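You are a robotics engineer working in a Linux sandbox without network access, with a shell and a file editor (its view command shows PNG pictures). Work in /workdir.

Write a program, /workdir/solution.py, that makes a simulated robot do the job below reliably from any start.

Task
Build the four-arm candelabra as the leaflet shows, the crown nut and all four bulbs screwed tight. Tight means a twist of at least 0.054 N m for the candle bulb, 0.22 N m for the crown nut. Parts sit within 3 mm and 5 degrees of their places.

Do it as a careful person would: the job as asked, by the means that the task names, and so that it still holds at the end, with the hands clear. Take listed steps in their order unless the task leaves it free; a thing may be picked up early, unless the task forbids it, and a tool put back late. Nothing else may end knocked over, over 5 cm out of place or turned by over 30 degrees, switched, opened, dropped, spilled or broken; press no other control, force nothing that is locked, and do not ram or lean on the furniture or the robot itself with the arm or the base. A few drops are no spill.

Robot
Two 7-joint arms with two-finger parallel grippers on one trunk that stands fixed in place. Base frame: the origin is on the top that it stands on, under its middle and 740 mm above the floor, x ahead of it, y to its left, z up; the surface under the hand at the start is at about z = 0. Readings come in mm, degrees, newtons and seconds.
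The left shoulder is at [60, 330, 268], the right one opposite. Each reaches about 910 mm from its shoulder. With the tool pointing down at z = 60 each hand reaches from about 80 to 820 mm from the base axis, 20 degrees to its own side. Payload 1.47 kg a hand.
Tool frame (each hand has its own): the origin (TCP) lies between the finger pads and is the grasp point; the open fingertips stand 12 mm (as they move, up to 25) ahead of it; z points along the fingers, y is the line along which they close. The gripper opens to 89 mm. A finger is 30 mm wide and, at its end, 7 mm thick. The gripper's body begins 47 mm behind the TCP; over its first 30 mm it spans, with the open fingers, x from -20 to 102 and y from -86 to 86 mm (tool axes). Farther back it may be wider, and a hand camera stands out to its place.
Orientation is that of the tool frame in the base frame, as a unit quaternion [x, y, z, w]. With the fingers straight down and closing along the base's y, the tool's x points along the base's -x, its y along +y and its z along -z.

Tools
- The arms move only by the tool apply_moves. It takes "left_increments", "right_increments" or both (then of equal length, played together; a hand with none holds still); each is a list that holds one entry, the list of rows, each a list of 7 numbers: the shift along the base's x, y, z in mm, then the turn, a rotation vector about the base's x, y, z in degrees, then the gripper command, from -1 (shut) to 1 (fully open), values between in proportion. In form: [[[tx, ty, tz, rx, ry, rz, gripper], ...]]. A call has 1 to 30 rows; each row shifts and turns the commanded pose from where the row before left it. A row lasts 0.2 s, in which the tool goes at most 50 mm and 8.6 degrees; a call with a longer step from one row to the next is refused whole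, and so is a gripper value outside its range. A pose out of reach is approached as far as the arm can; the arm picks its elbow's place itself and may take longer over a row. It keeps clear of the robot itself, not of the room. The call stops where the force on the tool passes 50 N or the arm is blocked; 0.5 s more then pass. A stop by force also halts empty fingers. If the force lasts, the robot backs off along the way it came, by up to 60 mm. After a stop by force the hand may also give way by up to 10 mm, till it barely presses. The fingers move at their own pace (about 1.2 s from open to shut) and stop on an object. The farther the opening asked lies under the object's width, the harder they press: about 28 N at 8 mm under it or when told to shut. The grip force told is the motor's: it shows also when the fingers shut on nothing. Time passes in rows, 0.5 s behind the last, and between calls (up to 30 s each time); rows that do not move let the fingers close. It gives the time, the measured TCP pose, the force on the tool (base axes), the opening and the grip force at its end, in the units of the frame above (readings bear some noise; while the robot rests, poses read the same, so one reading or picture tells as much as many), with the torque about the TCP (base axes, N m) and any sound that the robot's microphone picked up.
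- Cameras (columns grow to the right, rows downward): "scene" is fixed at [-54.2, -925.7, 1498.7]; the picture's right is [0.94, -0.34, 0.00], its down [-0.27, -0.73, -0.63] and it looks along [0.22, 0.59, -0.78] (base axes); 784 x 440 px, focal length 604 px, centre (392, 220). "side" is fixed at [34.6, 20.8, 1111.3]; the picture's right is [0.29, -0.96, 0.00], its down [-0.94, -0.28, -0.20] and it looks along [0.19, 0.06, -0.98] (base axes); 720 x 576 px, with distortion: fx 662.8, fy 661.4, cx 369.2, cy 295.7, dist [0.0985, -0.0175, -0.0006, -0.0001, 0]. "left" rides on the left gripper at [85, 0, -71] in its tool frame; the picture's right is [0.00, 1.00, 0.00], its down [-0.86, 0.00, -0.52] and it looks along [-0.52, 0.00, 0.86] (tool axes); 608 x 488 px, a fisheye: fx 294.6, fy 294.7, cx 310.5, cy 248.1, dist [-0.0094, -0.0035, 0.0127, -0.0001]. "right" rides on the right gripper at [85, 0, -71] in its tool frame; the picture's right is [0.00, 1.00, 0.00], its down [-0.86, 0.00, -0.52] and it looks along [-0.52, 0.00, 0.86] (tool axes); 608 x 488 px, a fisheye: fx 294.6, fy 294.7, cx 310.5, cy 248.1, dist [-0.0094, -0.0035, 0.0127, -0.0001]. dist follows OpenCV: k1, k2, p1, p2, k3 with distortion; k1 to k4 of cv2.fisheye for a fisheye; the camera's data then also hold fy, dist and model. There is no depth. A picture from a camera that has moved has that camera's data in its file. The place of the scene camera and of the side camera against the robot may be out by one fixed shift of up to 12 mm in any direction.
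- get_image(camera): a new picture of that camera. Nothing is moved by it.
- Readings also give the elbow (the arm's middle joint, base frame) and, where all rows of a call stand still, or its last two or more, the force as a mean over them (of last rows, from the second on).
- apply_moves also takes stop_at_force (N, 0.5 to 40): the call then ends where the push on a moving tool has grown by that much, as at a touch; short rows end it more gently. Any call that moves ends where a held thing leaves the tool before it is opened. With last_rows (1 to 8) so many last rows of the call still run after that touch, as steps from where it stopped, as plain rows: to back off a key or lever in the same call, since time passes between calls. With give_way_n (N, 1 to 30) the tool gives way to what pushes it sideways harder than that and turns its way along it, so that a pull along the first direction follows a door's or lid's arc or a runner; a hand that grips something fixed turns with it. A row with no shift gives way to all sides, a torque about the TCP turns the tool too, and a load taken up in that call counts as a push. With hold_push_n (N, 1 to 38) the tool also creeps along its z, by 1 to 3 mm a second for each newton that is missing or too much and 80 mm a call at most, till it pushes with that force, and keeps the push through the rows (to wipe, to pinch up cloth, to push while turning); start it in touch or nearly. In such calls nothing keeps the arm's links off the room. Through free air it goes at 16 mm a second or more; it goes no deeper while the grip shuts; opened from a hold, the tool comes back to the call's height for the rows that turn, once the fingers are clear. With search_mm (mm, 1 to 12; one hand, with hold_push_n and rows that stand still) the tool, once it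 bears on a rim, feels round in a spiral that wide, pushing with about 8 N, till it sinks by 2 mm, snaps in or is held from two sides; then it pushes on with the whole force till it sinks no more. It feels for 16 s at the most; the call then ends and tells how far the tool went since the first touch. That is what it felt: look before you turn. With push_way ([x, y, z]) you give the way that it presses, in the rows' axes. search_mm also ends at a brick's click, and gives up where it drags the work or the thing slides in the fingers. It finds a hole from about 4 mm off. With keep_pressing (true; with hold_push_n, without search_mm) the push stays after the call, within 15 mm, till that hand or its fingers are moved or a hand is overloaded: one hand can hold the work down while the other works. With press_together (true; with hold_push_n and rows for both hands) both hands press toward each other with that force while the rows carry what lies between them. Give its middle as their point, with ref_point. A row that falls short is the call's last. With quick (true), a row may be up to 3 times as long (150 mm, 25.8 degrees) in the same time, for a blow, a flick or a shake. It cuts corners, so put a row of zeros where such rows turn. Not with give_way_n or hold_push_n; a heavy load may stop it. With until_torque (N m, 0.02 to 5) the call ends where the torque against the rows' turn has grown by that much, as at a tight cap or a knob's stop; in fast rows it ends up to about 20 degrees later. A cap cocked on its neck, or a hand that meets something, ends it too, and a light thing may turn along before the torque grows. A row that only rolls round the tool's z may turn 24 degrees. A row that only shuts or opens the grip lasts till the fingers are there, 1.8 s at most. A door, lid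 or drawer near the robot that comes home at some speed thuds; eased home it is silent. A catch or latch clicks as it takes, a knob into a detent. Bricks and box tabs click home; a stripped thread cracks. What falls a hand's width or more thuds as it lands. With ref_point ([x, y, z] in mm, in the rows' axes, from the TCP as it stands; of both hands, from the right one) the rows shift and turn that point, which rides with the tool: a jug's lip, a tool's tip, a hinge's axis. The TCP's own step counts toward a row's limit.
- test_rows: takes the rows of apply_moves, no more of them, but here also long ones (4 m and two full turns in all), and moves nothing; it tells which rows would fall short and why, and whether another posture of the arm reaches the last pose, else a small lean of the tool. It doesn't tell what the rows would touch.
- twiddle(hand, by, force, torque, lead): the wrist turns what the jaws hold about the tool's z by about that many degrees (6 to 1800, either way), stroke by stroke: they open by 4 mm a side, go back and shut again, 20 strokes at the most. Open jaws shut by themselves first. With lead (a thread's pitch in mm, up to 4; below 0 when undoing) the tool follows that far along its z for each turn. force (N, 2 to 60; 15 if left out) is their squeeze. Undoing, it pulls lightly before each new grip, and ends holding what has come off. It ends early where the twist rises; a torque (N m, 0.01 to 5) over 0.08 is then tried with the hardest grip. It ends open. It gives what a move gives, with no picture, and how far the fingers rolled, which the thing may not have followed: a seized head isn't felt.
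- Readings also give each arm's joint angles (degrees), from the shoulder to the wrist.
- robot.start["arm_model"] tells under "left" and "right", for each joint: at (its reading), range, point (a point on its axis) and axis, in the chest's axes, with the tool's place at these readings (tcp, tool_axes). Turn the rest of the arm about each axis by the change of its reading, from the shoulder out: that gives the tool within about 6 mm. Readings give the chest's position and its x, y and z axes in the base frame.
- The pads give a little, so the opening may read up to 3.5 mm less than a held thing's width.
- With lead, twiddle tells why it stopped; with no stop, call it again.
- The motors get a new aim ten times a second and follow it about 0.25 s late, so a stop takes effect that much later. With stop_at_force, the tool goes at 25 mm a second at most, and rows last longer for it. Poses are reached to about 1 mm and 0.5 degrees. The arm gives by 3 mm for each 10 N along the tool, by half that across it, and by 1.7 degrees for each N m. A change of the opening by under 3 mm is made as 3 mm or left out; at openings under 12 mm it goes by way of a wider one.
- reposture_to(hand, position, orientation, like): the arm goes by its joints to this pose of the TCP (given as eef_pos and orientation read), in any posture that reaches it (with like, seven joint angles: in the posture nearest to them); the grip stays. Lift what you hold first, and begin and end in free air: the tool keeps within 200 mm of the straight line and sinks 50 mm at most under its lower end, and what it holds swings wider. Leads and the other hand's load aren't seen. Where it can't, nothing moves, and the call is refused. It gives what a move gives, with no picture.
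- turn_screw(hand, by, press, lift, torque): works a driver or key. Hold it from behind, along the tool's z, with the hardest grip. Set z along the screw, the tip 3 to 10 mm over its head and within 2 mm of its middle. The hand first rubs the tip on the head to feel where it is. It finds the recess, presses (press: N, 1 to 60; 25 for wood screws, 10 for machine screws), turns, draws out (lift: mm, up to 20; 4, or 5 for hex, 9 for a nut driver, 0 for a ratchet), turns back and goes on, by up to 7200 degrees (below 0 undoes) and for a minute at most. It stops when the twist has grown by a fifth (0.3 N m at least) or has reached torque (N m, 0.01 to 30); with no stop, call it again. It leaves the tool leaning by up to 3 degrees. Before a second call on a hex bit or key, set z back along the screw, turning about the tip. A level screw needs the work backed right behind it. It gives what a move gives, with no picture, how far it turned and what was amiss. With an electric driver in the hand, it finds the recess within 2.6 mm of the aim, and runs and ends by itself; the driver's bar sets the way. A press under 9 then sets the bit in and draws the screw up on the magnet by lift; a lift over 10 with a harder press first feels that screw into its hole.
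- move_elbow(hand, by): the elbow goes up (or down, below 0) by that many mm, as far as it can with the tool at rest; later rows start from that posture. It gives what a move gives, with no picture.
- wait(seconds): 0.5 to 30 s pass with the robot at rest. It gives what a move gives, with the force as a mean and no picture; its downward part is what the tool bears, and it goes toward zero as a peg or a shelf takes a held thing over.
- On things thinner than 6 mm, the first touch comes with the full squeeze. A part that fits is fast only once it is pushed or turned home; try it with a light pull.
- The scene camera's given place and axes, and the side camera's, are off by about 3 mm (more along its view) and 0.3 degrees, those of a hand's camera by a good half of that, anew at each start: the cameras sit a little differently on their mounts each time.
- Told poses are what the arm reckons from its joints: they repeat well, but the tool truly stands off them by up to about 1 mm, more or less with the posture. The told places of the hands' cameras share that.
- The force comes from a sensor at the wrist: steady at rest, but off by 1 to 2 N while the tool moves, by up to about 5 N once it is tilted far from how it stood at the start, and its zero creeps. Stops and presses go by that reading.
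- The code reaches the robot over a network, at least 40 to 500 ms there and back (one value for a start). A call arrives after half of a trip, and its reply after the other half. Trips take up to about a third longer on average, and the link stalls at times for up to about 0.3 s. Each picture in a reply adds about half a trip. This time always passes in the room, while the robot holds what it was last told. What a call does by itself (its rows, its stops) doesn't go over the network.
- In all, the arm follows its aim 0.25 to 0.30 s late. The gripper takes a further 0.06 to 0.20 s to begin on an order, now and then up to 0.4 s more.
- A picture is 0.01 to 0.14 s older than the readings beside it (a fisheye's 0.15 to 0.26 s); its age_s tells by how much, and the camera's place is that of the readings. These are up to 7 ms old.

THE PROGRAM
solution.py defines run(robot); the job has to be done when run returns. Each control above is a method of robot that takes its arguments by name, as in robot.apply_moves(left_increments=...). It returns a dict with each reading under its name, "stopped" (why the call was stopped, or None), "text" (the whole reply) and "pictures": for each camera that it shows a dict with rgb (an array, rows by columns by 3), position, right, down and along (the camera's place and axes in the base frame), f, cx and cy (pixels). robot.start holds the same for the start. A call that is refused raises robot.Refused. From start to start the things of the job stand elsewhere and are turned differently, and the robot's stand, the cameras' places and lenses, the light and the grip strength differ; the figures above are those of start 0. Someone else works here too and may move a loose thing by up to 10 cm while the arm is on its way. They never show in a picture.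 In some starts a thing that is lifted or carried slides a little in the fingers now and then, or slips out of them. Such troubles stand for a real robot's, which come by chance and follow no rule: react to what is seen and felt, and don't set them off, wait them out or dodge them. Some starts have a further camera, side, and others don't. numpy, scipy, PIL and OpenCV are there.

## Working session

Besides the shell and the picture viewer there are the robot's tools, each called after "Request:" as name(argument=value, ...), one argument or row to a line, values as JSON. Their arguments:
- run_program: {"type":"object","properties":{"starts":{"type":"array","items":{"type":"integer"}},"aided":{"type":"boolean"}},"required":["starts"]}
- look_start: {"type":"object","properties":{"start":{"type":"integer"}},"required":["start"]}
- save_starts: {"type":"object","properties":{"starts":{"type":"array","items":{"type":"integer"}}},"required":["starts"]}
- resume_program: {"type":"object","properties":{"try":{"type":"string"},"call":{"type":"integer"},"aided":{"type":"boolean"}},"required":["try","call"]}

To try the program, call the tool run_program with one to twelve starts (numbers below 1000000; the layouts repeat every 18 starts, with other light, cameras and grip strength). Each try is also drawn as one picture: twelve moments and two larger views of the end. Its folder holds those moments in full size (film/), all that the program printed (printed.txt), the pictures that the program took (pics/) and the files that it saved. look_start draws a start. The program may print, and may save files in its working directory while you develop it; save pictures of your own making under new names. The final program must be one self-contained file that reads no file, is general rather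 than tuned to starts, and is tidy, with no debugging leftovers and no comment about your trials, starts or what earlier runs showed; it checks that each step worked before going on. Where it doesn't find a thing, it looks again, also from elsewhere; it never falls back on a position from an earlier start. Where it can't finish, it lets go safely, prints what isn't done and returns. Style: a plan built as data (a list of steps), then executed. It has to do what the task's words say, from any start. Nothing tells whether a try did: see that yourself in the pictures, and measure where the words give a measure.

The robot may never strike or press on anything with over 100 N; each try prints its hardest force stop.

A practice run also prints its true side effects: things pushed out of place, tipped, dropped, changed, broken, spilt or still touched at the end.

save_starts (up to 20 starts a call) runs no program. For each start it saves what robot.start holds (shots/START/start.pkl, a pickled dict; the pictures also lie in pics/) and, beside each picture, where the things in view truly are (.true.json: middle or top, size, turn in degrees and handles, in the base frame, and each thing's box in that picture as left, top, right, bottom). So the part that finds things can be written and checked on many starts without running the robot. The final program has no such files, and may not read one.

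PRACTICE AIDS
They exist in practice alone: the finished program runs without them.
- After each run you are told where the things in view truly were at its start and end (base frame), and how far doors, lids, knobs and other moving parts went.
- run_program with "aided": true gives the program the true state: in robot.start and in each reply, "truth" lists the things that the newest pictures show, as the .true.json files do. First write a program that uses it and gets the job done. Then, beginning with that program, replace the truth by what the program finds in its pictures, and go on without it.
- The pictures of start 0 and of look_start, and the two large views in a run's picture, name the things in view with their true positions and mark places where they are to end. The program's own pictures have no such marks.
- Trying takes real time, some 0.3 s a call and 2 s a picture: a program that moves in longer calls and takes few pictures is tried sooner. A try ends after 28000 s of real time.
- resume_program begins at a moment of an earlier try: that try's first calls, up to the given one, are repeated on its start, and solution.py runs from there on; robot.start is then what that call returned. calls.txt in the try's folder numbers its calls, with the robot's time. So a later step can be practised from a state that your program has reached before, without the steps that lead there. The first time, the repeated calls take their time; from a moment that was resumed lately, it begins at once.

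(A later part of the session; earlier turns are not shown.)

```bash
cd /workdir; cat src/h_job.py src/dev_hooks.py mk.sh
```

```text
# ---------------------------------------------------------------- the job

LOOKOUTS = [(300, 60), (330, 15), (500, 5), (470, -30), (290, -20), (290, -55)]
STAND_VIEWS = [(40, 80, 150), (130, 20, 170), (220, 80, 190), (310, 50, 150), (175, 60, 230)]
POKES = [np.zeros(3), *(1.2 * way(np.arange(0, 360, 90))), *(2.2 * way(np.arange(45, 405, 60)))]


class Job:
    def __init__(self, robot):
        self.cell = Cell(robot.start)
        self.planner = Planner(self.cell)
        self.hands = Hand(robot, "left"), Hand(robot, "right")
        self.winds = itertools.cycle((90, 200, 20, 290))
        self.tight, self.screwing = set(), None

    def other(self, hand):
        return self.hands[hand is self.hands[0]]

    # moving about

    def park(self, hand):
        if hand.parked:
            return
        wind, obstacles = np.clip(hand.wind(hand.aim), 30, 300), self.cell.obstacles()
        poses = [hand.posed(hand.around(280, heading, HIGH), wind) for heading in range(40, -50, -15)]
        pose = min(poses, key=lambda pose: self.planner.risk(obstacles, hand.body, [pose], 30))
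        hand.go(*self.planner.route(hand, self.other(hand), pose))
        hand.parked = True

    def travel(self, hand, goal):
        self.park(self.other(hand))
        hand.refuge = None
        hand.go(*self.planner.route(hand, self.other(hand), goal), rest=2)

    def can_go(self, hand, first, *then):
        self.park(self.other(hand))
        return hand.reaches([*hand.way_over(hand.aim, first, 280), first, *then])

    def withdraw(self, hand):
        """Leaves the things by the way that the hand came in; what has stuck fast is left where it is."""
        if hand.refuge is not None:
            if hand.held and not hand.move(shifted(hand.aim, 25 * UP), step=3, stop_at_force=8):
                hand.held = None
            if not hand.held:
                hand.grip(max(hand.opening, hand.width + SPARE))
            hand.go(np.r_[hand.refuge, hand.aim[3:]], step=15)
        hand.refuge = self.screwing = None

    # looking

    def looks(self, hand, poses):
        views, obstacles = [], self.cell.obstacles()
        for pose in poses:
            if hand.strain(pose) < np.inf and self.cell.clearance(obstacles, hand.body, risen(pose)) > 15:
                with contextlib.suppress(Failed):
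                    self.travel(hand, pose)
                    views.append(hand.look())
        return views

    def look_round(self):
        wind, views = next(self.winds), []
        for hand in sorted(self.hands, key=lambda hand: hand.parked):
            views += self.looks(hand, [hand.posed(hand.around(*spot, HIGH), wind, 20) for spot in LOOKOUTS])
        return views

    def calibrate(self, hand):
        """Corrects the hand's camera and measures the bare stand with it."""
        hand.grip(OPEN)
        poses = [hand.posed(self.cell.stand.p + z * UP, wind) for wind, _, z in STAND_VIEWS]
        views = self.looks(hand, [shifted(pose, view[1] * way(pose[3])) for pose, view in zip(poses, STAND_VIEWS)])
        if len(views) < 2:
            return False
        stand = standing(self.cell.stand.p * [1, 1, 0], socket_yaw(views, self.cell.stand))
        stand, found = calibrate(views, hand.mount, stand)
        say("CALIBRATED", hand.side, len(views), found, hand.mount, stand.p, stand.yaw)  #DEV
        if found < 0.55:
            hand.mount[:] = 0
            return False
        self.cell.stand = stand
        return True

    def survey(self):
        """Finds the furniture, the stand and the loose parts, from further places while any is missing."""
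        views = []
        for _ in range(3):
            views += self.look_round()
            if not views or not self.cell.find_stand(views):
                continue
            self.cell.find_furniture(views)
            for hand in sorted(self.hands, key=lambda hand: hand.parked):
                if not hand.mount.any() and not self.cell.fitted:
                    self.calibrate(hand)
            self.cell.loose = []
            for shape in HANDLING:
                if count := self.missing(shape):
                    self.cell.search(views, shape, count)
            say("SURVEY", [(t.shape.name, t.middle, round(t.frame.yaw)) for t in self.cell.things()])  #DEV
            if not any(map(self.missing, HANDLING)) and all(hand.mount.any() for hand in self.hands):
                return
        if self.cell.stand is None:
            raise Failed("the stand was not found")

    def missing(self, shape):
        return self.cell.missing(shape) - sum(bool(hand.held) and hand.held.shape is shape for hand in self.hands)

    # taking and setting in

    def close_on(self, hand, thing, pose):
        """Goes in along the tool to the pose and grips the thing there."""
        hand.refuge = hand.aim[:3]
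        hand.go(backed(pose, 25), step=15)
        hand.go(pose, step=4, rest=2, stop_at_force=6)
        hand.grip(0)
        if abs(hand.width + 0.5 - HANDLING[thing.shape].width) > 3.5:
            raise Failed(f"the fingers did not close on the {thing.shape.name}")

    def take(self, shape):
        for cost, (hand, thing, hold, pose) in itertools.islice(self.planner.grasps(self.hands, shape), 12):
            say("TAKE", shape.name, hand.side, thing.middle, pose, cost)  #DEV
            places = itertools.islice(self.planner.placements(hand, Thing(shape, hold.inverse())), 4)
            if self.can_go(hand, backed(pose, HOVER), pose) and any(self.can_go(hand, p[2]) for _, p in places):
                break
        else:
            raise Failed(f"no {shape.name} is in reach")
        hold, views = thing.frame.inverse() @ frame_of(pose), []
        hand.grip(HANDLING[shape].width + SPARE)
        for distance in (HOVER, NEAR):
            if views:
                hand.go(backed(pose, distance), rest=2)
            else:
                self.travel(hand, backed(pose, distance))
            views.append(hand.look())
            found = self.cell.measure(views[-1:], thing)
            say("   MEASURE", found, thing.frame.p, turn_of(thing.frame.R))  #DEV
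            if found < SURE:
                raise Failed(f"the {shape.name} is no longer where it was")
            pose = hand.pose_for(thing.frame @ hold, hand.wind(pose))
        self.planner.misses.append((hand, pose))
        self.close_on(hand, thing, pose)
        self.cell.loose.remove(thing)
        hand.held = Thing(shape, frame_of(hand.measured()).inverse() @ thing.frame)
        hand.held.frame.p[1] -= hand.held.frame(HANDLING[shape].grip * UP)[1]
        hand.home = thing
        lifted = shifted(hand.aim, lift_for(thing) * UP)
        hand.go(lifted, step=6)
        hand.go(backed(lifted, HOVER), step=25, rest=2)
        hand.refuge = None
        hand.look()
        self.planner.misses.pop()
        return hand

    def lower(self, hand, seat, pose_at, entry, bottom, enough):
        """Feels the held part past a rim at the entry height down to the bottom, or far enough toward it."""
        shape = hand.held.shape
        pressing = dict(hold_push_n=7 if shape is ARM else 4, push_way=[0, 0, -1])

        def height():
            return (hand.carries().p - seat.p)[2]

        for poke in POKES[:None if shape is NUT else 3]:
            hand.go(shifted(hand.aim, max(0, entry + 4 - height()) * UP), shifted(pose_at(entry + 4), poke), step=5, rest=1)
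            hand.move(shifted(pose_at(bottom - 4), poke), step=1.2, stop_at_force=2.5)
            say("   TOUCH", hand.carries().p - seat.p)  #DEV
            if height() > bottom + 1.5:
                hand.move(hand.aim, rest=6, give_way_n=1.5, **pressing)
                say("   PRESSED", hand.carries().p - seat.p)  #DEV
            if height() > enough and shape is not NUT:
                hand.move(hand.aim, rest=2, search_mm=2.5, **pressing)
                say("   SEARCHED", hand.carries().p - seat.p)  #DEV
            if height() < enough:
                return
        raise Failed(f"the {shape.name} did not go in")

    def set_in(self, hand):
        shape, entry, cell = hand.held.shape, HANDLING[hand.held.shape].entry, self.cell
        for cost, (place, own_turn, pose) in itertools.islice(self.planner.placements(hand, hand.held), 12):
            say("SET", shape.name, place, pose, cost)  #DEV
            if self.can_go(hand, outlook(pose, entry), pose):
                break
        else:
            raise Failed(f"no place for the {shape.name} is in reach")

        def pose_at(height):
            return hand.pose_for(standing(height * UP) @ seat @ own_turn @ hand.held.frame.inverse(), hand.wind(pose))

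        self.travel(hand, outlook(pose, entry))
        views = [hand.look()]
        if not cell.track(views):
            raise Failed("the candelabra is no longer where it was")
        seat = cell.sight(views, shape, place)
        hand.go(pose_at(entry + 22), step=20, rest=2)
        hand.refuge = hand.aim[:3]
        seat = cell.sight(views + [hand.look()], shape, place)
        self.planner.misses.append((hand, pose))
        self.lower(hand, seat, pose_at, entry, HANDLING[shape].thread, entry - 2.2 if HANDLING[shape].pitch else 5)
        self.planner.misses.pop()
        if HANDLING[shape].pitch and length(hand.aim[4:]) < 3:
            self.start_thread(hand, Thing(shape, seat))
            self.screwing = hand, place
        cell.fitted[shape, place] = (hand.carries().p - seat.p)[2] if HANDLING[shape].pitch else 0
        hand.held = None
        if not self.screwing:
            self.let_go(hand, shape, place)

    def let_go(self, hand, shape, place):
        """Opens, draws back and makes sure that the part has stayed on its seat."""
        hand.grip(HANDLING[shape].width + SPARE)
        hand.go(backed(hand.aim, 20), step=7)
        hand.go(backed(hand.aim, NEAR - 20), step=20, rest=2)
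        hand.refuge = self.screwing = None
        thing = self.cell.part(shape, place)
        motion, found = fit([hand.look()], [thing], thing.frame, [2, 2, 2, 0, 0, 0])
        say("   STAYED", shape.name, found, motion(thing.frame.p) - thing.frame.p)  #DEV
        if found < 0.3:
            del self.cell.fitted[shape, place]
            raise Failed(f"the {shape.name} did not stay on its seat")

    def put_back(self, hand):
        """Returns the held part to where it was taken from."""
        home, lift = hand.home.frame, lift_for(hand.home)

        def pose_at(height):
            return hand.pose_for(standing(height * UP) @ home @ hand.held.frame.inverse())

        self.travel(hand, backed(pose_at(lift), HOVER))
        hand.refuge = hand.aim[:3]
        hand.go(pose_at(lift), step=15)
        self.lower(hand, home, pose_at, lift - 6, 0, 6)
        hand.held = None
        self.withdraw(hand)

    # screwing

    def stroke(self, hand):
        """Turns clockwise as far as the last joint goes, pressing lightly."""
        stroke = hand.sign * (hand.wind(hand.aim) - MID_WIND) + 150
        hand.move(hand.aim - [0, 0, 0, stroke, 0, 0], degrees=15, hold_push_n=3.5, give_way_n=1.5, until_torque=0.12)

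    def start_thread(self, hand, seated):
        self.stroke(hand)
        say("   STROKE", hand.carries().p - seated.frame.p)  #DEV
        if (hand.carries().p - seated.frame.p)[2] > HANDLING[seated.shape].thread + 1.3:
            raise Failed(f"the {seated.shape.name} did not take its thread")

    def regrasp(self, shape, place):
        for _, (hand, pose) in self.planner.regrasps(self.hands, self.cell.part(shape, place)):
            if self.can_go(hand, backed(pose, NEAR), pose):
                break
        else:
            raise Failed(f"the {shape.name} is out of reach for screwing")
        hand.grip(HANDLING[shape].width + SPARE)
        self.travel(hand, backed(pose, NEAR))
        views = [hand.look()]
        if not self.cell.track(views):
            raise Failed("the candelabra is no longer where it was")
        pose[:2] = self.cell.sight(views, shape, place).p[:2]
        hand.go(backed(pose, NEAR))
        self.close_on(hand, self.cell.part(shape, place), pose)
        self.stroke(hand)
        return hand

    def screw(self, hand, shape, place):
        """Turns stroke by stroke till a fresh grip meets the full twist at once."""
        handling, start = HANDLING[shape], hand.aim[2] - self.cell.fitted[shape, place]
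        for _ in range(7):
            hand.work("twiddle", by=1080, lead=handling.pitch, torque=handling.twist)
            self.cell.fitted[shape, place] = hand.aim[2] - start
            say("   TWIDDLED", hand.aim[2] - start, hand.reply["stopped"], hand.reply.get("fingers rolled"))  #DEV
            if "torque asked for" in str(hand.reply["stopped"]) and abs(hand.reply["fingers rolled"]) < 30:
                break
        else:
            raise Failed(f"the {shape.name} did not get tight")
        self.cell.fitted[shape, place] = 0
        self.let_go(hand, shape, place)
        self.tight.add((shape, place))

    # steps

    def insert(self, shape, count):
        """Sets parts of a kind in till that many are on the candelabra."""
        while HANDLING[shape].count - len(self.cell.free_places(shape)) < count:
            self.set_in(next((hand for hand in self.hands if hand.held), None) or self.take(shape))

    def tighten(self, shape):
        """Screws down whatever part of that kind is set in and not yet tight."""
        if self.screwing:
            self.screw(self.screwing[0], shape, self.screwing[1])
        for key in [key for key in self.cell.fitted if key[0] is shape and key not in self.tight]:
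            self.screw(self.regrasp(*key), *key)

    def recover(self, give_up_part):
        for hand in self.hands:
            self.withdraw(hand)
            if hand.held and give_up_part:
                self.put_back(hand)

    def stand_clear(self):
        for hand in self.hands:
            self.park(hand)


Step = namedtuple("Step", "title action arguments")
PLAN = [
    Step("find the stand and the parts", Job.survey, ()),
    *[Step(f"set in arm {n}", Job.insert, (ARM, n)) for n in range(1, 5)],
    Step("set on the crown nut", Job.insert, (NUT, 1)),
    Step("screw the crown nut tight", Job.tighten, (NUT,)),
    *[Step(f"set on drip cup {n}", Job.insert, (CUP, n)) for n in range(1, 5)],
    *[Step(f"set on sleeve {n}", Job.insert, (SLEEVE, n)) for n in range(1, 5)],
    *[step for n in range(1, 5) for step in (Step(f"set in bulb {n}", Job.insert, (BULB, n)),
                                             Step(f"screw bulb {n} tight", Job.tighten, (BULB,)))],
    Step("take the hands clear", Job.stand_clear, ()),
]
TRIES = 5


def carry_out(job, step):
    """Tries a step several times, looking the table over again after each failure."""
    for attempt in range(TRIES):
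        try:
            if attempt:
                job.recover(give_up_part=attempt % 2 == 0)
                job.survey()
            say("STEP", step.title, attempt)  #DEV
            step.action(job, *step.arguments)
            return True
        except Failed as trouble:
            print(f"{step.title}: {trouble}")
            say("FAILED", step.title, trouble)  #DEV
    return False


def run(robot):
    job = Job(robot)
    for number, step in enumerate(PLAN):
        if not carry_out(job, step):
            with contextlib.suppress(Failed):
                job.recover(give_up_part=True)
                job.stand_clear()
            print("Not done:", "; ".join(step.title for step in PLAN[number:-1]))
            return
    print("The candelabra is built.")
import pickle, time
LOG = open('log.txt', 'w')
np.set_printoptions(suppress=True, precision=1, linewidth=200)
CALLS = [0]; SHOTS = []
def say(*a):
    print(*[round(float(x), 2) if isinstance(x, (float, np.floating)) else x for x in a], file=LOG, flush=True)
def trace(hand, control, arguments):
    r = hand.reply
    extra = {k: v for k, v in r.items() if not k.startswith(('left_', 'right_', 'chest', 'stops so')) and k not in ('text', 'time', 'pictures', 'truth') and v is not None and 'joints allow' not in k and not k.startswith('stopped in')}
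    opts = {k: v for k, v in arguments.items() if 'increments' not in k and k != 'hand'}
    say('   .', r['time'], hand.side[0], control[:5], hand.measured(), 'F', hand.read('wrist_force'), 'Mz', float(hand.read('moment')[2]), 'w', float(hand.read('width')), 'j7', float(hand.read('joint angles')[6]), opts or '', str(extra)[:170] if extra else '')
def keep(hand, view, picture):
    view.tag = len(SHOTS)
    SHOTS.append(dict(side=hand.side, picture={k: v for k, v in picture.items() if k != 'rgb'}, R=view.tool.R, p=view.tool.p.copy(), opening=hand.width, held=hand.held and (hand.held.shape.name, hand.held.frame.R.copy(), hand.held.frame.p.copy()), mount=hand.mount.copy(), time=hand.reply['time']))
    pickle.dump(SHOTS, open('shots.pkl', 'wb'))
    say('   # pic', view.tag)
#!/bin/bash
# usage: mk.sh upto extra   -> dev solution.py
cd /workdir
( for f in src/?_*.py; do b=$(basename $f); [[ "${b:0:1}" > "$1" ]] || cat $f; done; cat src/dev_hooks.py; [ -n "$2" ] && cat $2 ) > solution.py
python3 -m py_compile solution.py && rm -rf __pycache__
```

```bash
cd /workdir; cp -r src /workdir/dev/src_bak_021; grep -v "^   \. \|# pic" runs/021_start1/log.txt | cut -c1-220 | tail -n +60 | head -190
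```

```text
   STAYED arm 0.7 [ 0.6 -0.9 -0.5]
STEP set on the crown nut 0
TAKE crown nut right [ 110.2 -100.4   23. ] [ 110.2 -100.4   30.6   -0.4    0.     0. ] 1.76
   MEASURE 0.81 [ 110.5 -100.3    0. ] [ 0.   0.  -0.5]
   MEASURE 0.75 [ 110.8 -100.3    0. ] [ 0.   0.  -0.5]
   GAUGE 48 crown nut 0.76 [-0.2 -0.  -0. ] 0.75 [ 0.1  0.  -0.5] [-0.   0.1  0. ]
SET crown nut 0 [332.9 -13.3 126.6  14.2   0.8   0. ] 1.05
   GAUGE 49 crown nut 0.78 [-0.1 -0.  -0. ] 0.79 [ 0.3 -0.  -0.4] [-0.   0.1 -0. ]
   TRACK 0.81 [-0.3 -0.1  0. ] 0.03
   SIGHT 0.82 [0.2 0.1 0. ]
   GAUGE 50 crown nut 0.66 [-0.  0. -0.] 0.69 [ 0.5  0.  -0.4] [ 0.  -0.1 -0. ]
   SIGHT 0.78 [0.3 0.2 0. ]
   TOUCH [0.4 0.4 9.7]
   STROKE [0.  0.4 8.7]
STEP screw the crown nut tight 0
   TWIDDLED 5.91 None 910.0
   TWIDDLED 3.91 None 910.0
   TWIDDLED 3.61 the twist at the wrist rose to the torque asked for 85.0
   TWIDDLED 3.51 the twist at the wrist rose to the torque asked for 1.0
   STAYED crown nut 0.85 [0.6 0.2 2.3]
STEP set on drip cup 1 0
TAKE drip cup left [238.3 183.7   7. ] [238.3 183.7  25.4 194.8  -0.   -0. ] 1.12
   MEASURE 0.78 [238.9 184.6   0. ] [0. 0. 0.]
   MEASURE 0.75 [239.  184.4   0. ] [0.  0.  1.1]
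   GAUGE 54 drip cup 0.68 [-0.4 -0.   0. ] 0.68 [-0.8 -0.   0.5] [ 0.  -0.2  0. ]
SET drip cup 0 [426.6 -68.8 129.  179.1   0.8  -0.1] 0.08
   GAUGE 55 drip cup 0.68 [-0. -0.  0.] 0.69 [-0.5 -0.   0.6] [ 0.  -0.3  0. ]
   TRACK 0.73 [-0.8  0.3  0. ] -0.54
   SIGHT 0.59 [ 1.4 -0.4  0. ]
   GAUGE 56 drip cup 0.71 [ 0. -0.  0.] 0.71 [-0.5 -0.   0.6] [-0.  -0.4  0. ]
   SIGHT 0.55 [ 1.3 -0.4  0. ]
   TOUCH [ 0.4 -0.4  1.5]
   STAYED drip cup 0.75 [ 1.3 -0.7  0.2]
STEP set on drip cup 2 0
TAKE drip cup left [163.3 139.7   7. ] [163.3 139.7  25.4 195.1  -0.   -0. ] 1.31
   MEASURE 0.77 [164.6 140.5   0. ] [0. 0. 1.]
   MEASURE 0.74 [164.8 140.4   0. ] [0.  0.  4.1]
   GAUGE 60 drip cup 0.68 [-0.7 -0.   0. ] 0.67 [-1.3 -0.   0.7] [-0.  0.  0.]
SET drip cup 1 [389.2  79.9 128.6 103.7  -0.2  -0.7] 0.07
   GAUGE 61 drip cup 0.79 [-0. -0.  0.] 0.79 [-0.7  0.   0.7] [ 0. -0.  0.]
   TRACK 0.77 [ 1. -1.  0.] 0.06
   SIGHT 0.62 [0.2 1.1 0. ]
   GAUGE 62 drip cup 0.76 [ 0.1  0.  -0. ] 0.76 [-0.5  0.   0.6] [-0.  0. -0.]
   SIGHT 0.57 [0.1 1.1 0. ]
   TOUCH [-0.   0.4  1.4]
   STAYED drip cup 0.74 [-0.1  2.   0.1]
STEP set on drip cup 3 0
TAKE drip cup left [247.5 368.7   7. ] [247.9 368.4  28.8 150.   -0.  -15. ] 3.17
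   MEASURE 0.76 [247.9 369.6   0. ] [ 0.   0.  -0.3]
   MEASURE 0.78 [248.1 369.4   0. ] [ 0.   0.  -0.4]
   GAUGE 66 drip cup 0.65 [-0.1 -0.   0. ] 0.66 [-0.5 -0.   0.5] [ 0.  -0.3 -0. ]
SET drip cup 2 [238.9  43.  131.9 -16.5  -0.2 -15.1] 1.51
   GAUGE 67 drip cup 0.82 [ 0. -0.  0.] 0.82 [-0.3 -0.   0.5] [ 0.  -0.3  0. ]
   TRACK 0.72 [0.6 1.5 0. ] 0.41
   SIGHT 0.5 [-0.4  0.1  0. ]
   GAUGE 68 drip cup 0.78 [ 0. -0. -0.] 0.79 [-0.3 -0.   0.4] [ 0.  -0.3  0. ]
   SIGHT 0.5 [-0.1  0.   0. ]
   TOUCH [ 0.3 -0.4  0.4]
   STAYED drip cup 0.73 [ 0.5 -0.2 -0. ]
STEP set on drip cup 4 0
TAKE drip cup left [149.  274.3   7. ] [149.9 273.8  30.1 149.8  -0.  -25. ] 6.62
   MEASURE 0.88 [149.9 275.1   0. ] [ 0.   0.  -0.2]
   MEASURE 0.03 [149.9 275.1   0. ] [ 0.   0.  -0.2]
FAILED set on drip cup 4 the drip cup is no longer where it was
SURVEY [('leaflet', array([590. ,   0. , 134.7]), 0), ('arm rack', array([396., 304.,  23.]), 165), ('bulb rack', array([ 424., -291.,   14.]), -12), ('stand', array([334.2, -12.3,  55. ]), -31), ('arm', array([369.3,  4
STEP set on drip cup 4 1
TAKE drip cup left [198.7 252.7   7. ] [199.1 252.5  28.8 150.1   0.  -15. ] 4.49
   MEASURE 0.84 [199.6 252.4   0. ] [0.  0.  0.2]
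   MEASURE 0.81 [199.5 252.4   0. ] [0.  0.  0.1]
   GAUGE 86 drip cup 0.7 [-0. -0.  0.] 0.71 [-0.8 -0.   0.9] [-0. -0.  0.]
SET drip cup 3 [ 278.4 -106.   132.7  119.1    0.1  -15. ] 1.5
   GAUGE 87 drip cup 0.67 [-0. -0.  0.] 0.68 [-0.8  0.   0.9] [-0.  -0.1 -0. ]
   TRACK 0.72 [-0.3 -1.   0. ] -0.02
   SIGHT 0.47 [-0.1 -0.4  0. ]
   GAUGE 88 drip cup 0.68 [0. 0. 0.] 0.67 [-0.7  0.   0.9] [-0.  -0.2  0. ]
   SIGHT 0.53 [-0.1 -0.3  0. ]
   TOUCH [ 0.2 -0.1  0.2]
   STAYED drip cup 0.72 [-0.4 -0.2 -0.5]
STEP set on sleeve 1 0
TAKE sleeve right [ 344.9 -341.1   19. ] [ 344.9 -341.1   42.3 -194.8    0.     0. ] 1.66
   MEASURE 0.62 [ 344.4 -340.7    0. ] [0.  0.  0.1]
   MEASURE 0.63 [ 344.4 -340.8    0. ] [0. 0. 0.]
   GAUGE 92 sleeve 0.5 [-0.4  0.   0. ] 0.49 [-0.6  0.   0.1] [-0.  -0.2  0. ]
SET sleeve 1 [ 389.8   79.9  150.1 -240.7    0.7    0.4] 1.02
   GAUGE 93 sleeve 0.68 [-0.3 -0.1  0. ] 0.67 [-0.6 -0.   0.4] [ 0.  -0.4  0. ]
   TRACK 0.79 [ 0.  -0.3  0. ] 0.21
   SIGHT 0.81 [0.4 1.  0. ]
   GAUGE 94 sleeve 0.71 [ 0.1 -0.  -0. ] 0.7 [-0.2  0.   0.3] [-0.  -0.3  0. ]
   SIGHT 0.82 [0.3 1.1 0. ]
   TOUCH [ 0.1 -0.2  0.4]
   STAYED sleeve 0.83 [ 0.2  1.5 -1.2]
STEP set on sleeve 2 0
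TAKE sleeve right [ 200.3 -221.9   19. ] [ 201.1 -221.4   42.5 -149.9    0.   -15. ] 4.17
   MEASURE 0.63 [ 200.  -221.6    0. ] [0.  0.  0.5]
   MEASURE 0.81 [ 199.9 -221.8    0. ] [0.  0.  1.7]
   GAUGE 98 sleeve 0.67 [-0.1  0.  -0. ] 0.67 [-0.5  0.   0.5] [-0.   0.1 -0. ]
SET sleeve 3 [ 278.7 -107.6  150.4 -210.8    0.1  -15.1] 2.53
   GAUGE 99 sleeve 0.57 [-0.  -0.1  0. ] 0.55 [-0.1 -0.1  0.1] [0.  0.1 0. ]
   TRACK 0.77 [-0.5  1.3  0. ] 0.06
   SIGHT 0.84 [-0.3 -0.7  0. ]
   GAUGE 100 sleeve 0.59 [ 0. -0.  0.] 0.57 [-0.  -0.1  0.1] [ 0.   0.2 -0. ]
   SIGHT 0.85 [-0.3 -0.7  0. ]
   TOUCH [0.4 0.2 0.2]
   STAYED sleeve 0.8 [-1.2 -0.1 -1.5]
STEP set on sleeve 3 0
TAKE sleeve right [ 242.4 -282.8   19. ] [ 243.  -282.2   42.5 -135.     0.   -15. ] 4.17
   MEASURE 0.65 [ 242.4 -282.6    0. ] [ 0.   0.  -0.2]
   MEASURE 0.65 [ 242.5 -282.5    0. ] [ 0.   0.  -0.2]
   GAUGE 104 sleeve 0.64 [-0.6  0.1  0. ] 0.63 [-0.8  0.1  0.3] [-0.   0.2  0. ]
SET sleeve 2 [ 240.4   44.9  150.7 -120.4    0.1  -15. ] 2.5
   GAUGE 105 sleeve 0.61 [-0. -0.  0.] 0.61 [-0.1 -0.   0.1] [-0.  -0.1 -0. ]
   TRACK 0.79 [ 0.4 -0.5  0. ] -0.01
   SIGHT 0.79 [-0.7  0.4  0. ]
   GAUGE 106 sleeve 0.54 [ 0.  0. -0.] 0.56 [0.  0.1 0. ] [-0.   0.1 -0. ]
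   SIGHT 0.84 [-0.6  0.2  0. ]
   TOUCH [0.4 0.5 0.6]
   STAYED sleeve 0.9 [-1.3 -0.7 -1.6]
STEP set on sleeve 4 0
TAKE sleeve right [ 281.1 -158.5   19. ] [ 281.6 -160.3   42.9 -255.1   -0.   -25. ] 6.46
   MEASURE 0.68 [ 281.4 -158.     0. ] [ 0.   0.  -0.4]
   MEASURE 0.72 [ 281.1 -158.3    0. ] [ 0.   0.  -1.2]
   GAUGE 110 sleeve 0.63 [-1.3 -0.1  0. ] 0.62 [-1.4 -0.1  0.1] [ 0.1 -0.2  0. ]
SET sleeve 0 [ 429.2  -69.9  150.9 -225.7    0.1  -24.9] 3.76
   GAUGE 111 sleeve 0.65 [-0. -0.  0.] 0.67 [-0.3 -0.   0.3] [ 0.   0.1 -0. ]
   TRACK 0.77 [ 0.4 -0.4  0. ] -0.19
   SIGHT 0.79 [ 0.  -0.2  0. ]
   GAUGE 112 sleeve 0.6 [ 0. -0.  0.] 0.56 [-0.2 -0.   0.3] [0.1 0.1 0. ]
   SIGHT 0.84 [-0.3 -0.   0. ]
   TOUCH [0.4 0.6 0.9]
   STAYED sleeve 0.79 [-1.   1.4 -0.5]
STEP set in bulb 1 0
TAKE bulb right [ 420.7 -324.2   51. ] [ 420.5 -324.2   65.7 -284.7   -0.4   -0.2] 0.35
   MEASURE 0.65 [ 419.5 -324.     8. ] [-0.9  0.7  0.5]
   MEASURE 0.56 [ 419.4 -324.6    8. ] [-0.9  0.7  0.7]
   GAUGE 116 bulb 0.65 [-1. -0.  0.] 0.66 [ 0.3  0.  -1.3] [ 0.2 -1.4 -0. ]
SET bulb 3 [ 277.6 -106.9  188.1   14.4    0.4   -0.7] 0.1
   GAUGE 117 bulb 0.54 [0.1 0.1 0. ] 0.58 [ 1.8  0.  -2. ] [ 0.2 -1.2 -0. ]
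   TRACK 0.83 [-1.   0.2  0. ] 0.27
   SIGHT 0.84 [-0.3 -0.7  0. ]
   GAUGE 118 bulb 0.59 [-0.   0.1  0. ] 0.56 [ 0.4 -0.  -1.2] [0.  1.6 0. ]
   SIGHT 0.88 [-0.2 -0.5  0. ]
   TOUCH [ 0.8  0.6 12.1]
   PRESSED [0.9 0.8 7.5]
   STROKE [-0.9  1.1  4.7]
STEP screw bulb 1 tight 0
   TWIDDLED -0.95 the twist at the wrist rose to the torque asked for 804.0
   TWIDDLED -1.05 the twist at the wrist rose to the torque asked for 1.0
   STAYED bulb 0.56 [-0.5  0.5  2.2]
STEP set in bulb 2 0
TAKE bulb right [ 410.3 -383.    51. ] [ 410.3 -383.2   65.7  -60.     0.2    0.5] 0.42
   MEASURE 0.88 [ 409.3 -381.8    8. ] [ 1.1  0.2 -0.2]
   MEASURE 0.6 [ 408.9 -381.5    8. ] [ 0.9  0.4 -0.1]
   GAUGE 122 bulb 0.67 [-1.4 -0.   0. ] 0.63 [ 0.3 -0.  -1.5] [-0.1 -1.6 -0. ]
SET bulb 2 [238.1  42.2 187.9  29.6   0.5  -0.7] 0.17
   GAUGE 123 bulb 0.5 [0.1 0.  0. ] 0.57 [ 1.5  0.  -1.2] [-0.  -1.4 -0. ]
   TRACK 0.74 [ 0.1 -0.4  0. ] -0.55
   SIGHT 0.75 [-0.3 -0.1  0. ]
   GAUGE 124 bulb 0.52 [0.2 0.  0. ] 0.54 [ 0.9 -0.  -0.8] [ 0.  -0.9 -0. ]
   SIGHT 0.81 [-0.3 -0.1  0. ]
   TOUCH [0.9 0.6 8. ]
   STROKE [-0.4  0.9  5.4]
STEP screw bulb 2 tight 0
   TWIDDLED 1.46 the twist at the wrist rose to the torque asked for 799.0
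   TWIDDLED 1.36 the twist at the wrist rose to the torque asked for 1.0
   STAYED bulb 0.53 [ 1.3  1.8 -1. ]
STEP set in bulb 3 0
TAKE bulb right [ 431.1 -264.7   51. ] [ 431.  -264.8   65.7 -105.    -0.     0.6] 0.47
   MEASURE 0.66 [ 429.9 -263.5    8. ] [ 1.3  0.1 -0. ]
   MEASURE 0.48 [ 429.6 -263.7    8. ] [1.  0.6 0.2]
   GAUGE 128 bulb 0.3 [-0.5 -0.1  0. ] 0.35 [ 0.2 -0.2 -0.9] [-0.1 -0.3 -0. ]
SET bulb 0 [426.1 -69.1 187.8  -0.9   0.    0.2] 0.12
   GAUGE 129 bulb 0.57 [-0.3  0.1 -0. ] 0.68 [-0.5 -0.   1.1] [-0.1 -1.6 -0. ]
   TRACK 0.82 [-0.3 -0.1  0. ] 0.18
   SIGHT 0.88 [ 0.6 -0.7  0. ]
   GAUGE 130 bulb 0.52 [-0.2  0.1  0. ] 0.45 [ 1.4  0.3 -2.7] [-0.1  0.3 -0. ]
   SIGHT 0.91 [ 0.9 -0.6  0. ]
   TOUCH [-0.3 -0.5 12.3]
   PRESSED [-0.2 -0.6  8.4]
   STROKE [-0.3 -0.5  6.2]
STEP screw bulb 3 tight 0
   TWIDDLED 1.99 the twist at the wrist rose to the torque asked for 783.0
   TWIDDLED 1.99 the twist at the wrist rose to the torque asked for 1.0
   STAYED bulb 0.72 [ 0.8 -1.1  1.8]
STEP set in bulb 4 0
TAKE bulb right [ 441.8 -205.6   51. ] [ 441.9 -205.6   65.7 -285.5    0.5    0.1] 0.5
   MEASURE 0.79 [ 440.5 -206.4    8. ] [-1.   0.6 -0.6]
   MEASURE 0.56 [ 440.5 -206.8    8. ] [-1.   0.6 -0.4]
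   GAUGE 134 bulb 0.54 [-1.  0. -0.] 0.47 [ 0.5  0.1 -2.6] [ 0.2  0.7 -0. ]
SET bulb 1 [387.6  80.4 188.3  14.2   0.4   0.6] 0.2
   GAUGE 135 bulb 0.52 [-0.2 -0.  -0. ] 0.54 [ 1.1 -0.  -1.2] [ 0.1 -1.2  0. ]
```

```bash
cd /workdir; grep -v "^   \. \|# pic" runs/021_start2/log.txt | cut -c1-200 | sed -n '/STEP set in bulb 1 0/,$p'; ls runs/021_start2 runs/021_start2/film; cat runs/021_start2/printed.txt | tail -20
```

```text
STEP set in bulb 1 0
TAKE bulb right [ 458.  -246.7   51. ] [ 458.1 -246.7   65.7 -104.5   -0.3   -0.2] 0.4
   MEASURE 0.66 [ 457.2 -245.8    8. ] [0.7 0.8 0.6]
   MEASURE 0.55 [ 457.7 -245.3    8. ] [0.7 0.4 0.7]
   GAUGE 104 bulb 0.54 [-0.  -0.3  0. ] 0.56 [ 0.5 -0.3 -0.4] [-0.3 -0.6 -0. ]
SET bulb 0 [416.4  53.7 188.   15.4  -0.1   0.8] 0.11
   GAUGE 105 bulb 0.73 [ 0.1 -0.1  0. ] 0.72 [ 0.1 -0.  -0.1] [-0.1 -0.4 -0. ]
   TRACK 0.78 [-0.4 -0.1  0. ] -0.12
   SIGHT 0.8 [0.4 0.3 0. ]
   GAUGE 106 bulb 0.56 [-0.1  0.1  0. ] 0.57 [ 0.2  0.2 -0.3] [-0.2 -0.2 -0. ]
   SIGHT 0.85 [0.4 0.5 0. ]
   TOUCH [-0.4 -0.2  7.5]
   STROKE [0.9 0.2 5.1]
STEP screw bulb 1 tight 0
   TWIDDLED 1.95 the twist at the wrist rose to the torque asked for 792.0
   TWIDDLED 2.25 the twist at the wrist rose to the torque asked for 1.0
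   STAYED bulb 0.7 [ 1.3 -0.1  0.5]
STEP set in bulb 2 0
TAKE bulb right [ 462.1 -186.8   51. ] [ 462.1 -186.6   65.7 -285.1    0.1    0.3] 0.45
   MEASURE 0.8 [ 461.1 -187.3    8. ] [-1.2  0.7 -0. ]
   MEASURE 0.64 [ 461.2 -187.7    8. ] [-1.2  0.5  0.7]
   GAUGE 110 bulb 0.41 [-0.5  0.1 -0. ] 0.67 [ 0.4  0.1 -1. ] [ 0.3 -1.8 -0. ]
SET bulb 3 [340.6 -81.  187.   15.3   0.3   2.2] 0.28
   GAUGE 111 bulb 0.74 [ 0.   0.1 -0. ] 0.72 [ 0.3  0.1 -0.3] [ 0.2 -0.4 -0. ]
   TRACK 0.76 [-0.2  0.2  0. ] -0.38
   SIGHT 0.86 [-0.1 -0.   0. ]
   GAUGE 112 bulb 0.77 [ 0.1 -0.1 -0. ] 0.78 [-0.3 -0.1  0.4] [ 0.2  0.3 -0. ]
   SIGHT 0.85 [-0.1 -0.   0. ]
   TOUCH [-0.3  0.4  8.9]
   PRESSED [-0.1  0.3  8.6]
   STROKE [ 0.5 -1.1  5.9]
STEP screw bulb 2 tight 0
   TWIDDLED 4.62 the twist at the wrist rose to the torque asked for 783.0
   TWIDDLED 4.52 the twist at the wrist rose to the torque asked for 1.0
   STAYED bulb 0.65 [-1.  -0.2  1.2]
STEP set in bulb 3 0
TAKE bulb right [ 453.7 -306.6   51. ] [ 453.8 -306.5   65.7 -299.8    0.3    0.5] 0.46
   MEASURE 0.86 [ 452.7 -307.2    8. ] [-0.6  0.6  0.5]
   MEASURE 0.68 [ 452.6 -306.9    8. ] [-0.7  1.1  0.8]
   GAUGE 116 bulb 0.67 [-0.5  0.1  0. ] 0.76 [ 0.1  0.2 -0.5] [ 0.3 -1.4 -0. ]
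SET bulb 1 [282.7 129.4 187.8  29.7   0.8   0.1] 0.15
   GAUGE 117 bulb 0.5 [-0.3  0.1  0. ] 0.53 [ 1.  -0.  -1.7] [ 0.1 -0.7 -0. ]
   TRACK 0.76 [ 0.2 -0.5  0. ] 0.19
   SIGHT 0.83 [-0.6  0.5  0. ]
   GAUGE 118 bulb 0.53 [ 0.1 -0.   0. ] 0.53 [ 0.4 -0.1 -0. ] [ 0.2 -0.9 -0. ]
   SIGHT 0.83 [-0.5  0.5  0. ]
   TOUCH [-0.1  1.   7.9]
   STROKE [-0.6 -0.1  5.9]
STEP screw bulb 3 tight 0
   TWIDDLED 0.98 the twist at the wrist rose to the torque asked for 792.0
   TWIDDLED 0.78 the twist at the wrist rose to the torque asked for 1.0
   STAYED bulb 0.58 [-0.3  1.6  0.6]
STEP set in bulb 4 0
TAKE bulb right [ 466.3 -127.2   51. ] [ 466.3 -127.    65.7 -239.8    0.3    0.2] 0.51
   MEASURE 0.59 [ 464.9 -127.4    8. ] [-1.   0.5  0.3]
   MEASURE 0.46 [ 464.9 -127.4    8. ] [-1.   0.5  0.3]
FAILED set in bulb 4 the bulb is no longer where it was
SURVEY [('leaflet', array([600. ,   0. , 134.7]), 0), ('arm rack', array([410., 269.,  23.]), -177), ('bulb rack', array([ 459., -214.,   14.]), 177), ('stand', array([311.6,  23.4,  55. ]), 15), ('ar
STEP set in bulb 4 1
TAKE bulb left [ 466.4 -127.7   51. ] [ 466.2 -127.5   65.7  135.2   -0.     0.9] 0.76
   MEASURE 0.62 [ 466.5 -128.7    8. ] [-0.9 -0.4  0.3]
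   MEASURE 0.38 [ 466.5 -128.7    8. ] [-0.9 -0.4  0.3]
FAILED set in bulb 4 the bulb is no longer where it was
SURVEY [('leaflet', array([590. ,   0. , 134.7]), 0), ('arm rack', array([410., 269.,  23.]), -174), ('bulb rack', array([ 459., -221.,   14.]), 177), ('stand', array([310.9,  23.5,  55. ]), 15), ('ar
STEP set in bulb 4 2
TAKE bulb right [ 465.6 -128.1   51. ] [ 465.6 -127.9   65.7 -239.9    0.4    0.4] 0.53
   MEASURE 0.56 [ 465. -127.    8.] [-1.   0.6  0. ]
   MEASURE 0.53 [ 464.8 -127.7    8. ] [-0.9  0.7  0.1]
   GAUGE 148 bulb 0.35 [ 0.1 -0.1 -0. ] 0.37 [ 0.6 -0.1 -0.8] [ 0.1 -0.1  0. ]
SET bulb 2 [205.7  -4.7 187.6  30.3  -0.4   0.7] 0.17
   GAUGE 149 bulb 0.45 [-0.2 -0.1  0. ] 0.44 [ 0.1 -0.2 -0.3] [ 0.  -0.5  0. ]
   TRACK 0.65 [0.7 0.4 0. ] 0.62
   SIGHT 0.8 [ 0.2 -0.4  0. ]
   GAUGE 150 bulb 0.56 [ 0.1 -0.   0. ] 0.58 [ 0.8 -0.  -1.5] [0.1 0.6 0. ]
   SIGHT 0.86 [ 0.2 -0.3  0. ]
   TOUCH [-0.5  0.1 13.1]
   PRESSED [-0.9 -0.8  7.9]
   STROKE [ 0.2 -0.5  5.9]
STEP screw bulb 4 tight 0
   TWIDDLED -0.37 the twist at the wrist rose to the torque asked for 777.0
   TWIDDLED 0.33 the twist at the wrist rose to the torque asked for 1.0
   STAYED bulb 0.66 [-0.5  3.8  0.3]
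STEP take the hands clear 0
runs/021_start2:
calls.txt
film
film.png
log.txt
pics
printed.txt
shots.pkl
solution.py

runs/021_start2/film:
00_0s.png
01_39s.png
02_100s.png
03_156s.png
04_223s.png
05_320s.png
06_445s.png
07_680s.png
08_935s.png
09_1225s.png
10_1437s.png
11_1683s.png
set in bulb 4: the bulb is no longer where it was
set in bulb 4: the bulb is no longer where it was
The candelabra is built.
```

```bash
cd /workdir; cat dev/dv2.py dev/u8.py dev/r2.py dev/refine.py dev/ed.py
```

```text
import sys,glob,json,pickle,time
sys.path.insert(0,'/workdir/dev')
def load_src(upto='z'):
    return '\n'.join(open(f).read() for f in sorted(glob.glob('/workdir/src/?_*.py')) if f.split('/')[-1][0]<=upto)
def say(*a): print(*[round(float(x),2) if isinstance(x,float) else x for x in a])
def trace(*a): pass
def keep(*a): pass
import linecache
_s=load_src(); linecache.cache['SRC']=(len(_s),None,_s.splitlines(True),'SRC')
exec(compile(_s,'SRC','exec'))
np.set_printoptions(suppress=True,precision=2,linewidth=170)
from dv import loadpic,tile
MOUNT0={'right':np.array([-2.2,2.3,3.05,.2,-.24,.03]),'left':np.array([.15,.52,1.15,-.13,-.05,0])}
def pic0(run,n,opening=89.):
    f=glob.glob(f'/workdir/runs/{run:03d}_start0/pics/{n:03d}_[lr]*.png')[0]
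    return View(loadpic(f),MOUNT0['left' if 'left' in f else 'right'],opening)
def shots(run):
    d=glob.glob(f'/workdir/runs/{run}')[0]
    S=pickle.load(open(d+'/shots.pkl','rb')); F=sorted([f for f in glob.glob(d+'/pics/*.png') if not f.split('/')[-1].startswith('000_')],key=lambda f:int(f.split('/')[-1].split('_')[0]))
    def get(k):
        s=S[k]; p=dict(s['picture']); p['rgb']=cv2.imread(F[k])[:,:,::-1].copy()
        v=View(p,s['mount'],s['opening']); v.tool=Frame(s['R'],s['p']); v.side=s['side']; v.tag=k; v.file=F[k]; return v
    return get,len(S)
def rect(v,o,ex,ey,xr,yr,s=8,grid=10,gamma=1):
    X,Y=np.meshgrid(np.arange(xr[0],xr[1],1/s),np.arange(yr[1],yr[0],-1/s))
    uv=v.pixels(np.array(o,float)+X[...,None]*np.array(ex)+Y[...,None]*np.array(ey)).astype(np.float32)
    im=cv2.remap((255*(v.rgb[:,:,::-1]/255.)**gamma).astype(np.uint8),uv[...,0],uv[...,1],cv2.INTER_CUBIC)
    if grid:
        o2=im.copy()
        for x in range(int(np.ceil(xr[0]/grid))*grid,int(xr[1]),grid):
            px=int(round((x-xr[0])*s));cv2.line(o2,(px,0),(px,im.shape[0]),(0,255,0),1);cv2.putText(im,str(x),(px+2,12),0,.4,(255,255,255),1)
        for y in range(int(np.ceil(yr[0]/grid))*grid,int(yr[1]),grid):
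            py=int(round((yr[1]-y)*s));cv2.line(o2,(0,py),(im.shape[1],py),(0,255,0),1);cv2.putText(im,str(y),(2,py-2),0,.4,(255,255,255),1)
        im=cv2.addWeighted(im,.75,o2,.25,0)
    return im
def side(v,o,xr,yr,s=8,grid=10,gamma=1):
    d=np.array([o[0],o[1],0.])-v.camera.p;d[2]=0;d/=np.linalg.norm(d)
    return rect(v,[o[0],o[1],0],[d[1],-d[0],0],[0,0,1],xr,yr,s,grid,gamma)
def show(ims,cols): cv2.imwrite('/workdir/v/m.png',tile(ims,cols)); print('written')
PAL=np.array([[60,60,160],[0,200,255],[60,120,170],[200,200,0],[255,255,255],[30,30,30],[150,255,150],[90,90,90]],np.uint8)
def labelled(v):
    o=np.zeros(v.labels.shape+(3,),np.uint8)+np.uint8([200,0,200])
    for k,c in ((0,0),(2,2),(4,6),(6,4),(5,5),(3,3),(1,1),(7,7)): o[v.labels&(1<<k)>0]=PAL[c]
    return o
def bgr(v): return v.rgb[:,:,::-1].copy()

def draw(v,things,size=420,pad=25,gamma=.8,reach=2,full=False):
    E,C,S=outline(v,things); at,n,st,ok=None,None,None,None
    allp=v.pixels(np.vstack([t.skin for t in things])); lo,hi=allp.min(0)-pad,allp.max(0)+pad
    if full: lo,hi=np.array([0,0]),np.array([608,488])
    c=(lo+hi)/2; s=size/max(hi-lo); M=np.array([[s,0,size/2-s*c[0]],[0,s,size/2-s*c[1]]])
    im=cv2.warpAffine((255*(v.rgb[:,:,::-1]/255.)**gamma).astype(np.uint8),M,(size,size),flags=cv2.INTER_CUBIC)
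    if len(E):
        at,n,w=sightings(v,E,C,S,reach); p=v.pixels(E[:,0]); good=(w>0)&(length(at-p)<1.2)
        for q,g,sil in zip(p@M[:,:2].T+M[:,2],good,S): cv2.circle(im,tuple((q*8).round().astype(int).tolist()),10,((0,255,0) if sil else (255,255,0)) if g else (0,0,255) if sil else (255,0,255),-1,cv2.LINE_AA,3)
    return im
SH={s.name:s for s in (ARM,NUT,CUP,SLEEVE,BULB)}
def held_of(run,k):
    s=pickle.load(open(glob.glob(f'/workdir/runs/{run}')[0]+'/shots.pkl','rb'))[k]
    return s['held'] and Thing(SH[s['held'][0]],Frame(s['R'],s['p'])@Frame(*s['held'][1:]))
from dv2 import *
run=sys.argv[1]
get,n=shots(run); ims=[]; L=[]
for k in map(int,sys.argv[2:]):
    v=get(k); th=held_of(run,k)
    ims.append(draw(v,[th],480,25) if th else cv2.resize(bgr(v),(480,480)))
    L.append(cv2.resize(np.vstack([labelled(v)]),(480,385)))
show(ims+[np.vstack([l,np.zeros((95,480,3),np.uint8)]) for l in L],len(ims))
from refine import *
import re
def groups_of(run,name):
    get,S=load(run); lines=open(glob.glob(f'/workdir/runs/{run}')[0]+'/log.txt').read().split('\n'); G=[]; k=None; cur=[]
    for l in lines:
        if l.startswith('TAKE'): cur=[]; mine=name in l
        if '# pic' in l: k=int(l.split()[-1])
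        if 'MEASURE' in l and mine:
            cur.append(k); P=[float(x) for x in re.search(r'\[(.*?)\]',l)[1].split()]
            if len(cur)==2:
                G.append([[get(j) for j in cur],standing(P),[2,2,0,0,0,0]])
                ks=[j for j in range(k+1,min(k+4,len(S))) if S[j]['held']]
                if not ks: continue
                V=[get(j) for j in ks]; fr=V[0].tool.inverse()@held_of(run,ks[0]).frame
                for v in V: v.tool=ORIGIN
                G.append([V,fr,[1,1,0,.5,.5,0]])
    return G
M={'cup':(lambda p:Shape('c',[Solid(TEAL,[(p[0],0),(15,0),(p[1],p[2]),(p[3],p[4]),(p[5],p[4]),(p[6],p[7]),(14,p[8]),(p[0],p[8])])]),[9.4,24,5,24.15,14,21.5,21,6,3.5]),
 'nut':(lambda p:Shape('n',[Solid(GOLD,[(0,0),(p[0],0),(p[0],p[1]),(p[2],p[1]),(p[2],p[3]),(p[4],p[5]),(p[6],p[7]),(0,p[7])])]),[29.4,4,14,23,5.5,31,2,46]),
 'sleeve':(lambda p:Shape('s',[Solid(CREAM,[(p[0],0),(p[1],0),(p[1],p[2]),(p[0],p[2])])]),[9.5,13,38]),
 'bulb':(lambda p:Shape('b',[Solid(WHITE,[(0,0),(4,0),(6.4,3),(6.4,17),(p[0],21),(p[1],34),(p[2],44),(p[3],53),(p[4],66),(p[5],76),(p[6],p[7]),(0,p[7])])]),[10.5,16.3,17.5,16.5,12.5,7.5,2,86])}
if __name__=='__main__':
    name=sys.argv[1]; G=sum([groups_of(r,name) for r in sys.argv[2:]],[]); print(len(G))
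    b,p0=M[name]; p=refine(b,np.array(p0,float),G,np.ones(len(p0)),iters=4)
    sh=b(p); show([draw(g[0][-1],[Thing(sh,g[1])],400,15) for g in G[:8]],4)
from dv2 import *
def refine(build,p0,groups,free,prior=1.5,iters=5):
    """groups: list of [views, frame, spread]"""
    p=np.array(p0,float); F=list(np.flatnonzero(free))
    for it in range(iters):
        sh=build(p); alts=[]
        for j in F:
            for d in(.02,-.02):
                q=p.copy(); q[j]+=d; a=build(q)
                if len(a.edges)==len(sh.edges): break
            alts.append((a.edges[:,0]-sh.edges[:,0])/d)
        H=np.eye(len(F))/prior**2; g=(p-p0)[F]/prior**2; sup=[]; tree=cKDTree(sh.edges[:,:2].reshape(-1,6))
        for G in groups:
            views,fr,spread=G
            m,f=fit(views,[Thing(sh,fr)],fr,spread,(3,2,2)); fr=G[1]=m@fr; sup.append(f)
            J=[];r=[];W=[]
            for v in views:
                e,c,s=outline(v,[Thing(sh,fr)])
                if not len(e): continue
                at,n,w=sightings(v,e,c,s,3 if it<2 else 2)
                idx=tree.query(carried(e,fr.inverse())[:,:2].reshape(-1,6))[1]; P=sh.edges[idx,0]
                res=lambda P,fr=fr: np.sum((v.pixels(fr(P))-at)*n,1)
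                r0=res(P); cols=[(res(P+.02*a[idx])-r0)/.02 for a in alts]+[(res(P,fr.moved(.02*np.eye(6)[k]))-r0)/.02 for k in np.flatnonzero(spread)]
                J.append(np.array(cols).T); r.append(r0); W.append(w/(1+(r0/.6)**2)/4)
            J=np.vstack(J); r=np.concatenate(r); W=np.concatenate(W); A=J.T*W@J; b=J.T*W@r; n=len(F)
            N=A[n:,n:]+np.diag(1/np.array(spread,float)[np.flatnonzero(spread)]**2)
            K=A[:n,n:]@np.linalg.inv(N); H+=A[:n,:n]-K@A[n:,:n]; g+=b[:n]-K@b[n:]
        p[F]-=np.linalg.solve(H,g); print(it,np.mean(sup).round(3),p.round(1),flush=True)
    print('sigma',np.sqrt(np.diag(np.linalg.inv(H))).round(2))
    return p
def load(run): 
    get,n=shots(run); S=pickle.load(open(glob.glob(f'/workdir/runs/{run}')[0]+'/shots.pkl','rb')); return get,S
def sub(f,a,b):
    f='/workdir/src/'+[x for x in __import__('os').listdir('/workdir/src') if x.startswith(f+'_')][0]
    s=open(f).read(); assert s.count(a)==1,(f,a,s.count(a)); open(f,'w').write(s.replace(a,b))
def span(f,a,b,new):
    f='/workdir/src/'+[x for x in __import__('os').listdir('/workdir/src') if x.startswith(f+'_')][0]
    s=open(f).read(); assert s.count(a)==1,(f,a,s.count(a)); i=s.index(a); j=s.index(b,i+1) if b else len(s); open(f,'w').write(s[:i]+new+s[j:])
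```

```bash
cd /workdir/dev; python3 r2.py bulb 021_start1 021_start2
```

```text
18
0 0.605 [10.6 16.7 17.8 17.  12.5  8.   2.  85.9]
1 0.705 [10.6 16.9 17.9 17.1 12.5  8.3  2.  85.9]
2 0.717 [10.7 17.  17.9 17.2 12.5  8.4  2.  85.9]
3 0.714 [10.7 17.  17.9 17.2 12.5  8.4  2.1 85.9]
sigma [0.12 0.1  0.12 0.1  0.09 0.08 0.04 0.12]
written
```

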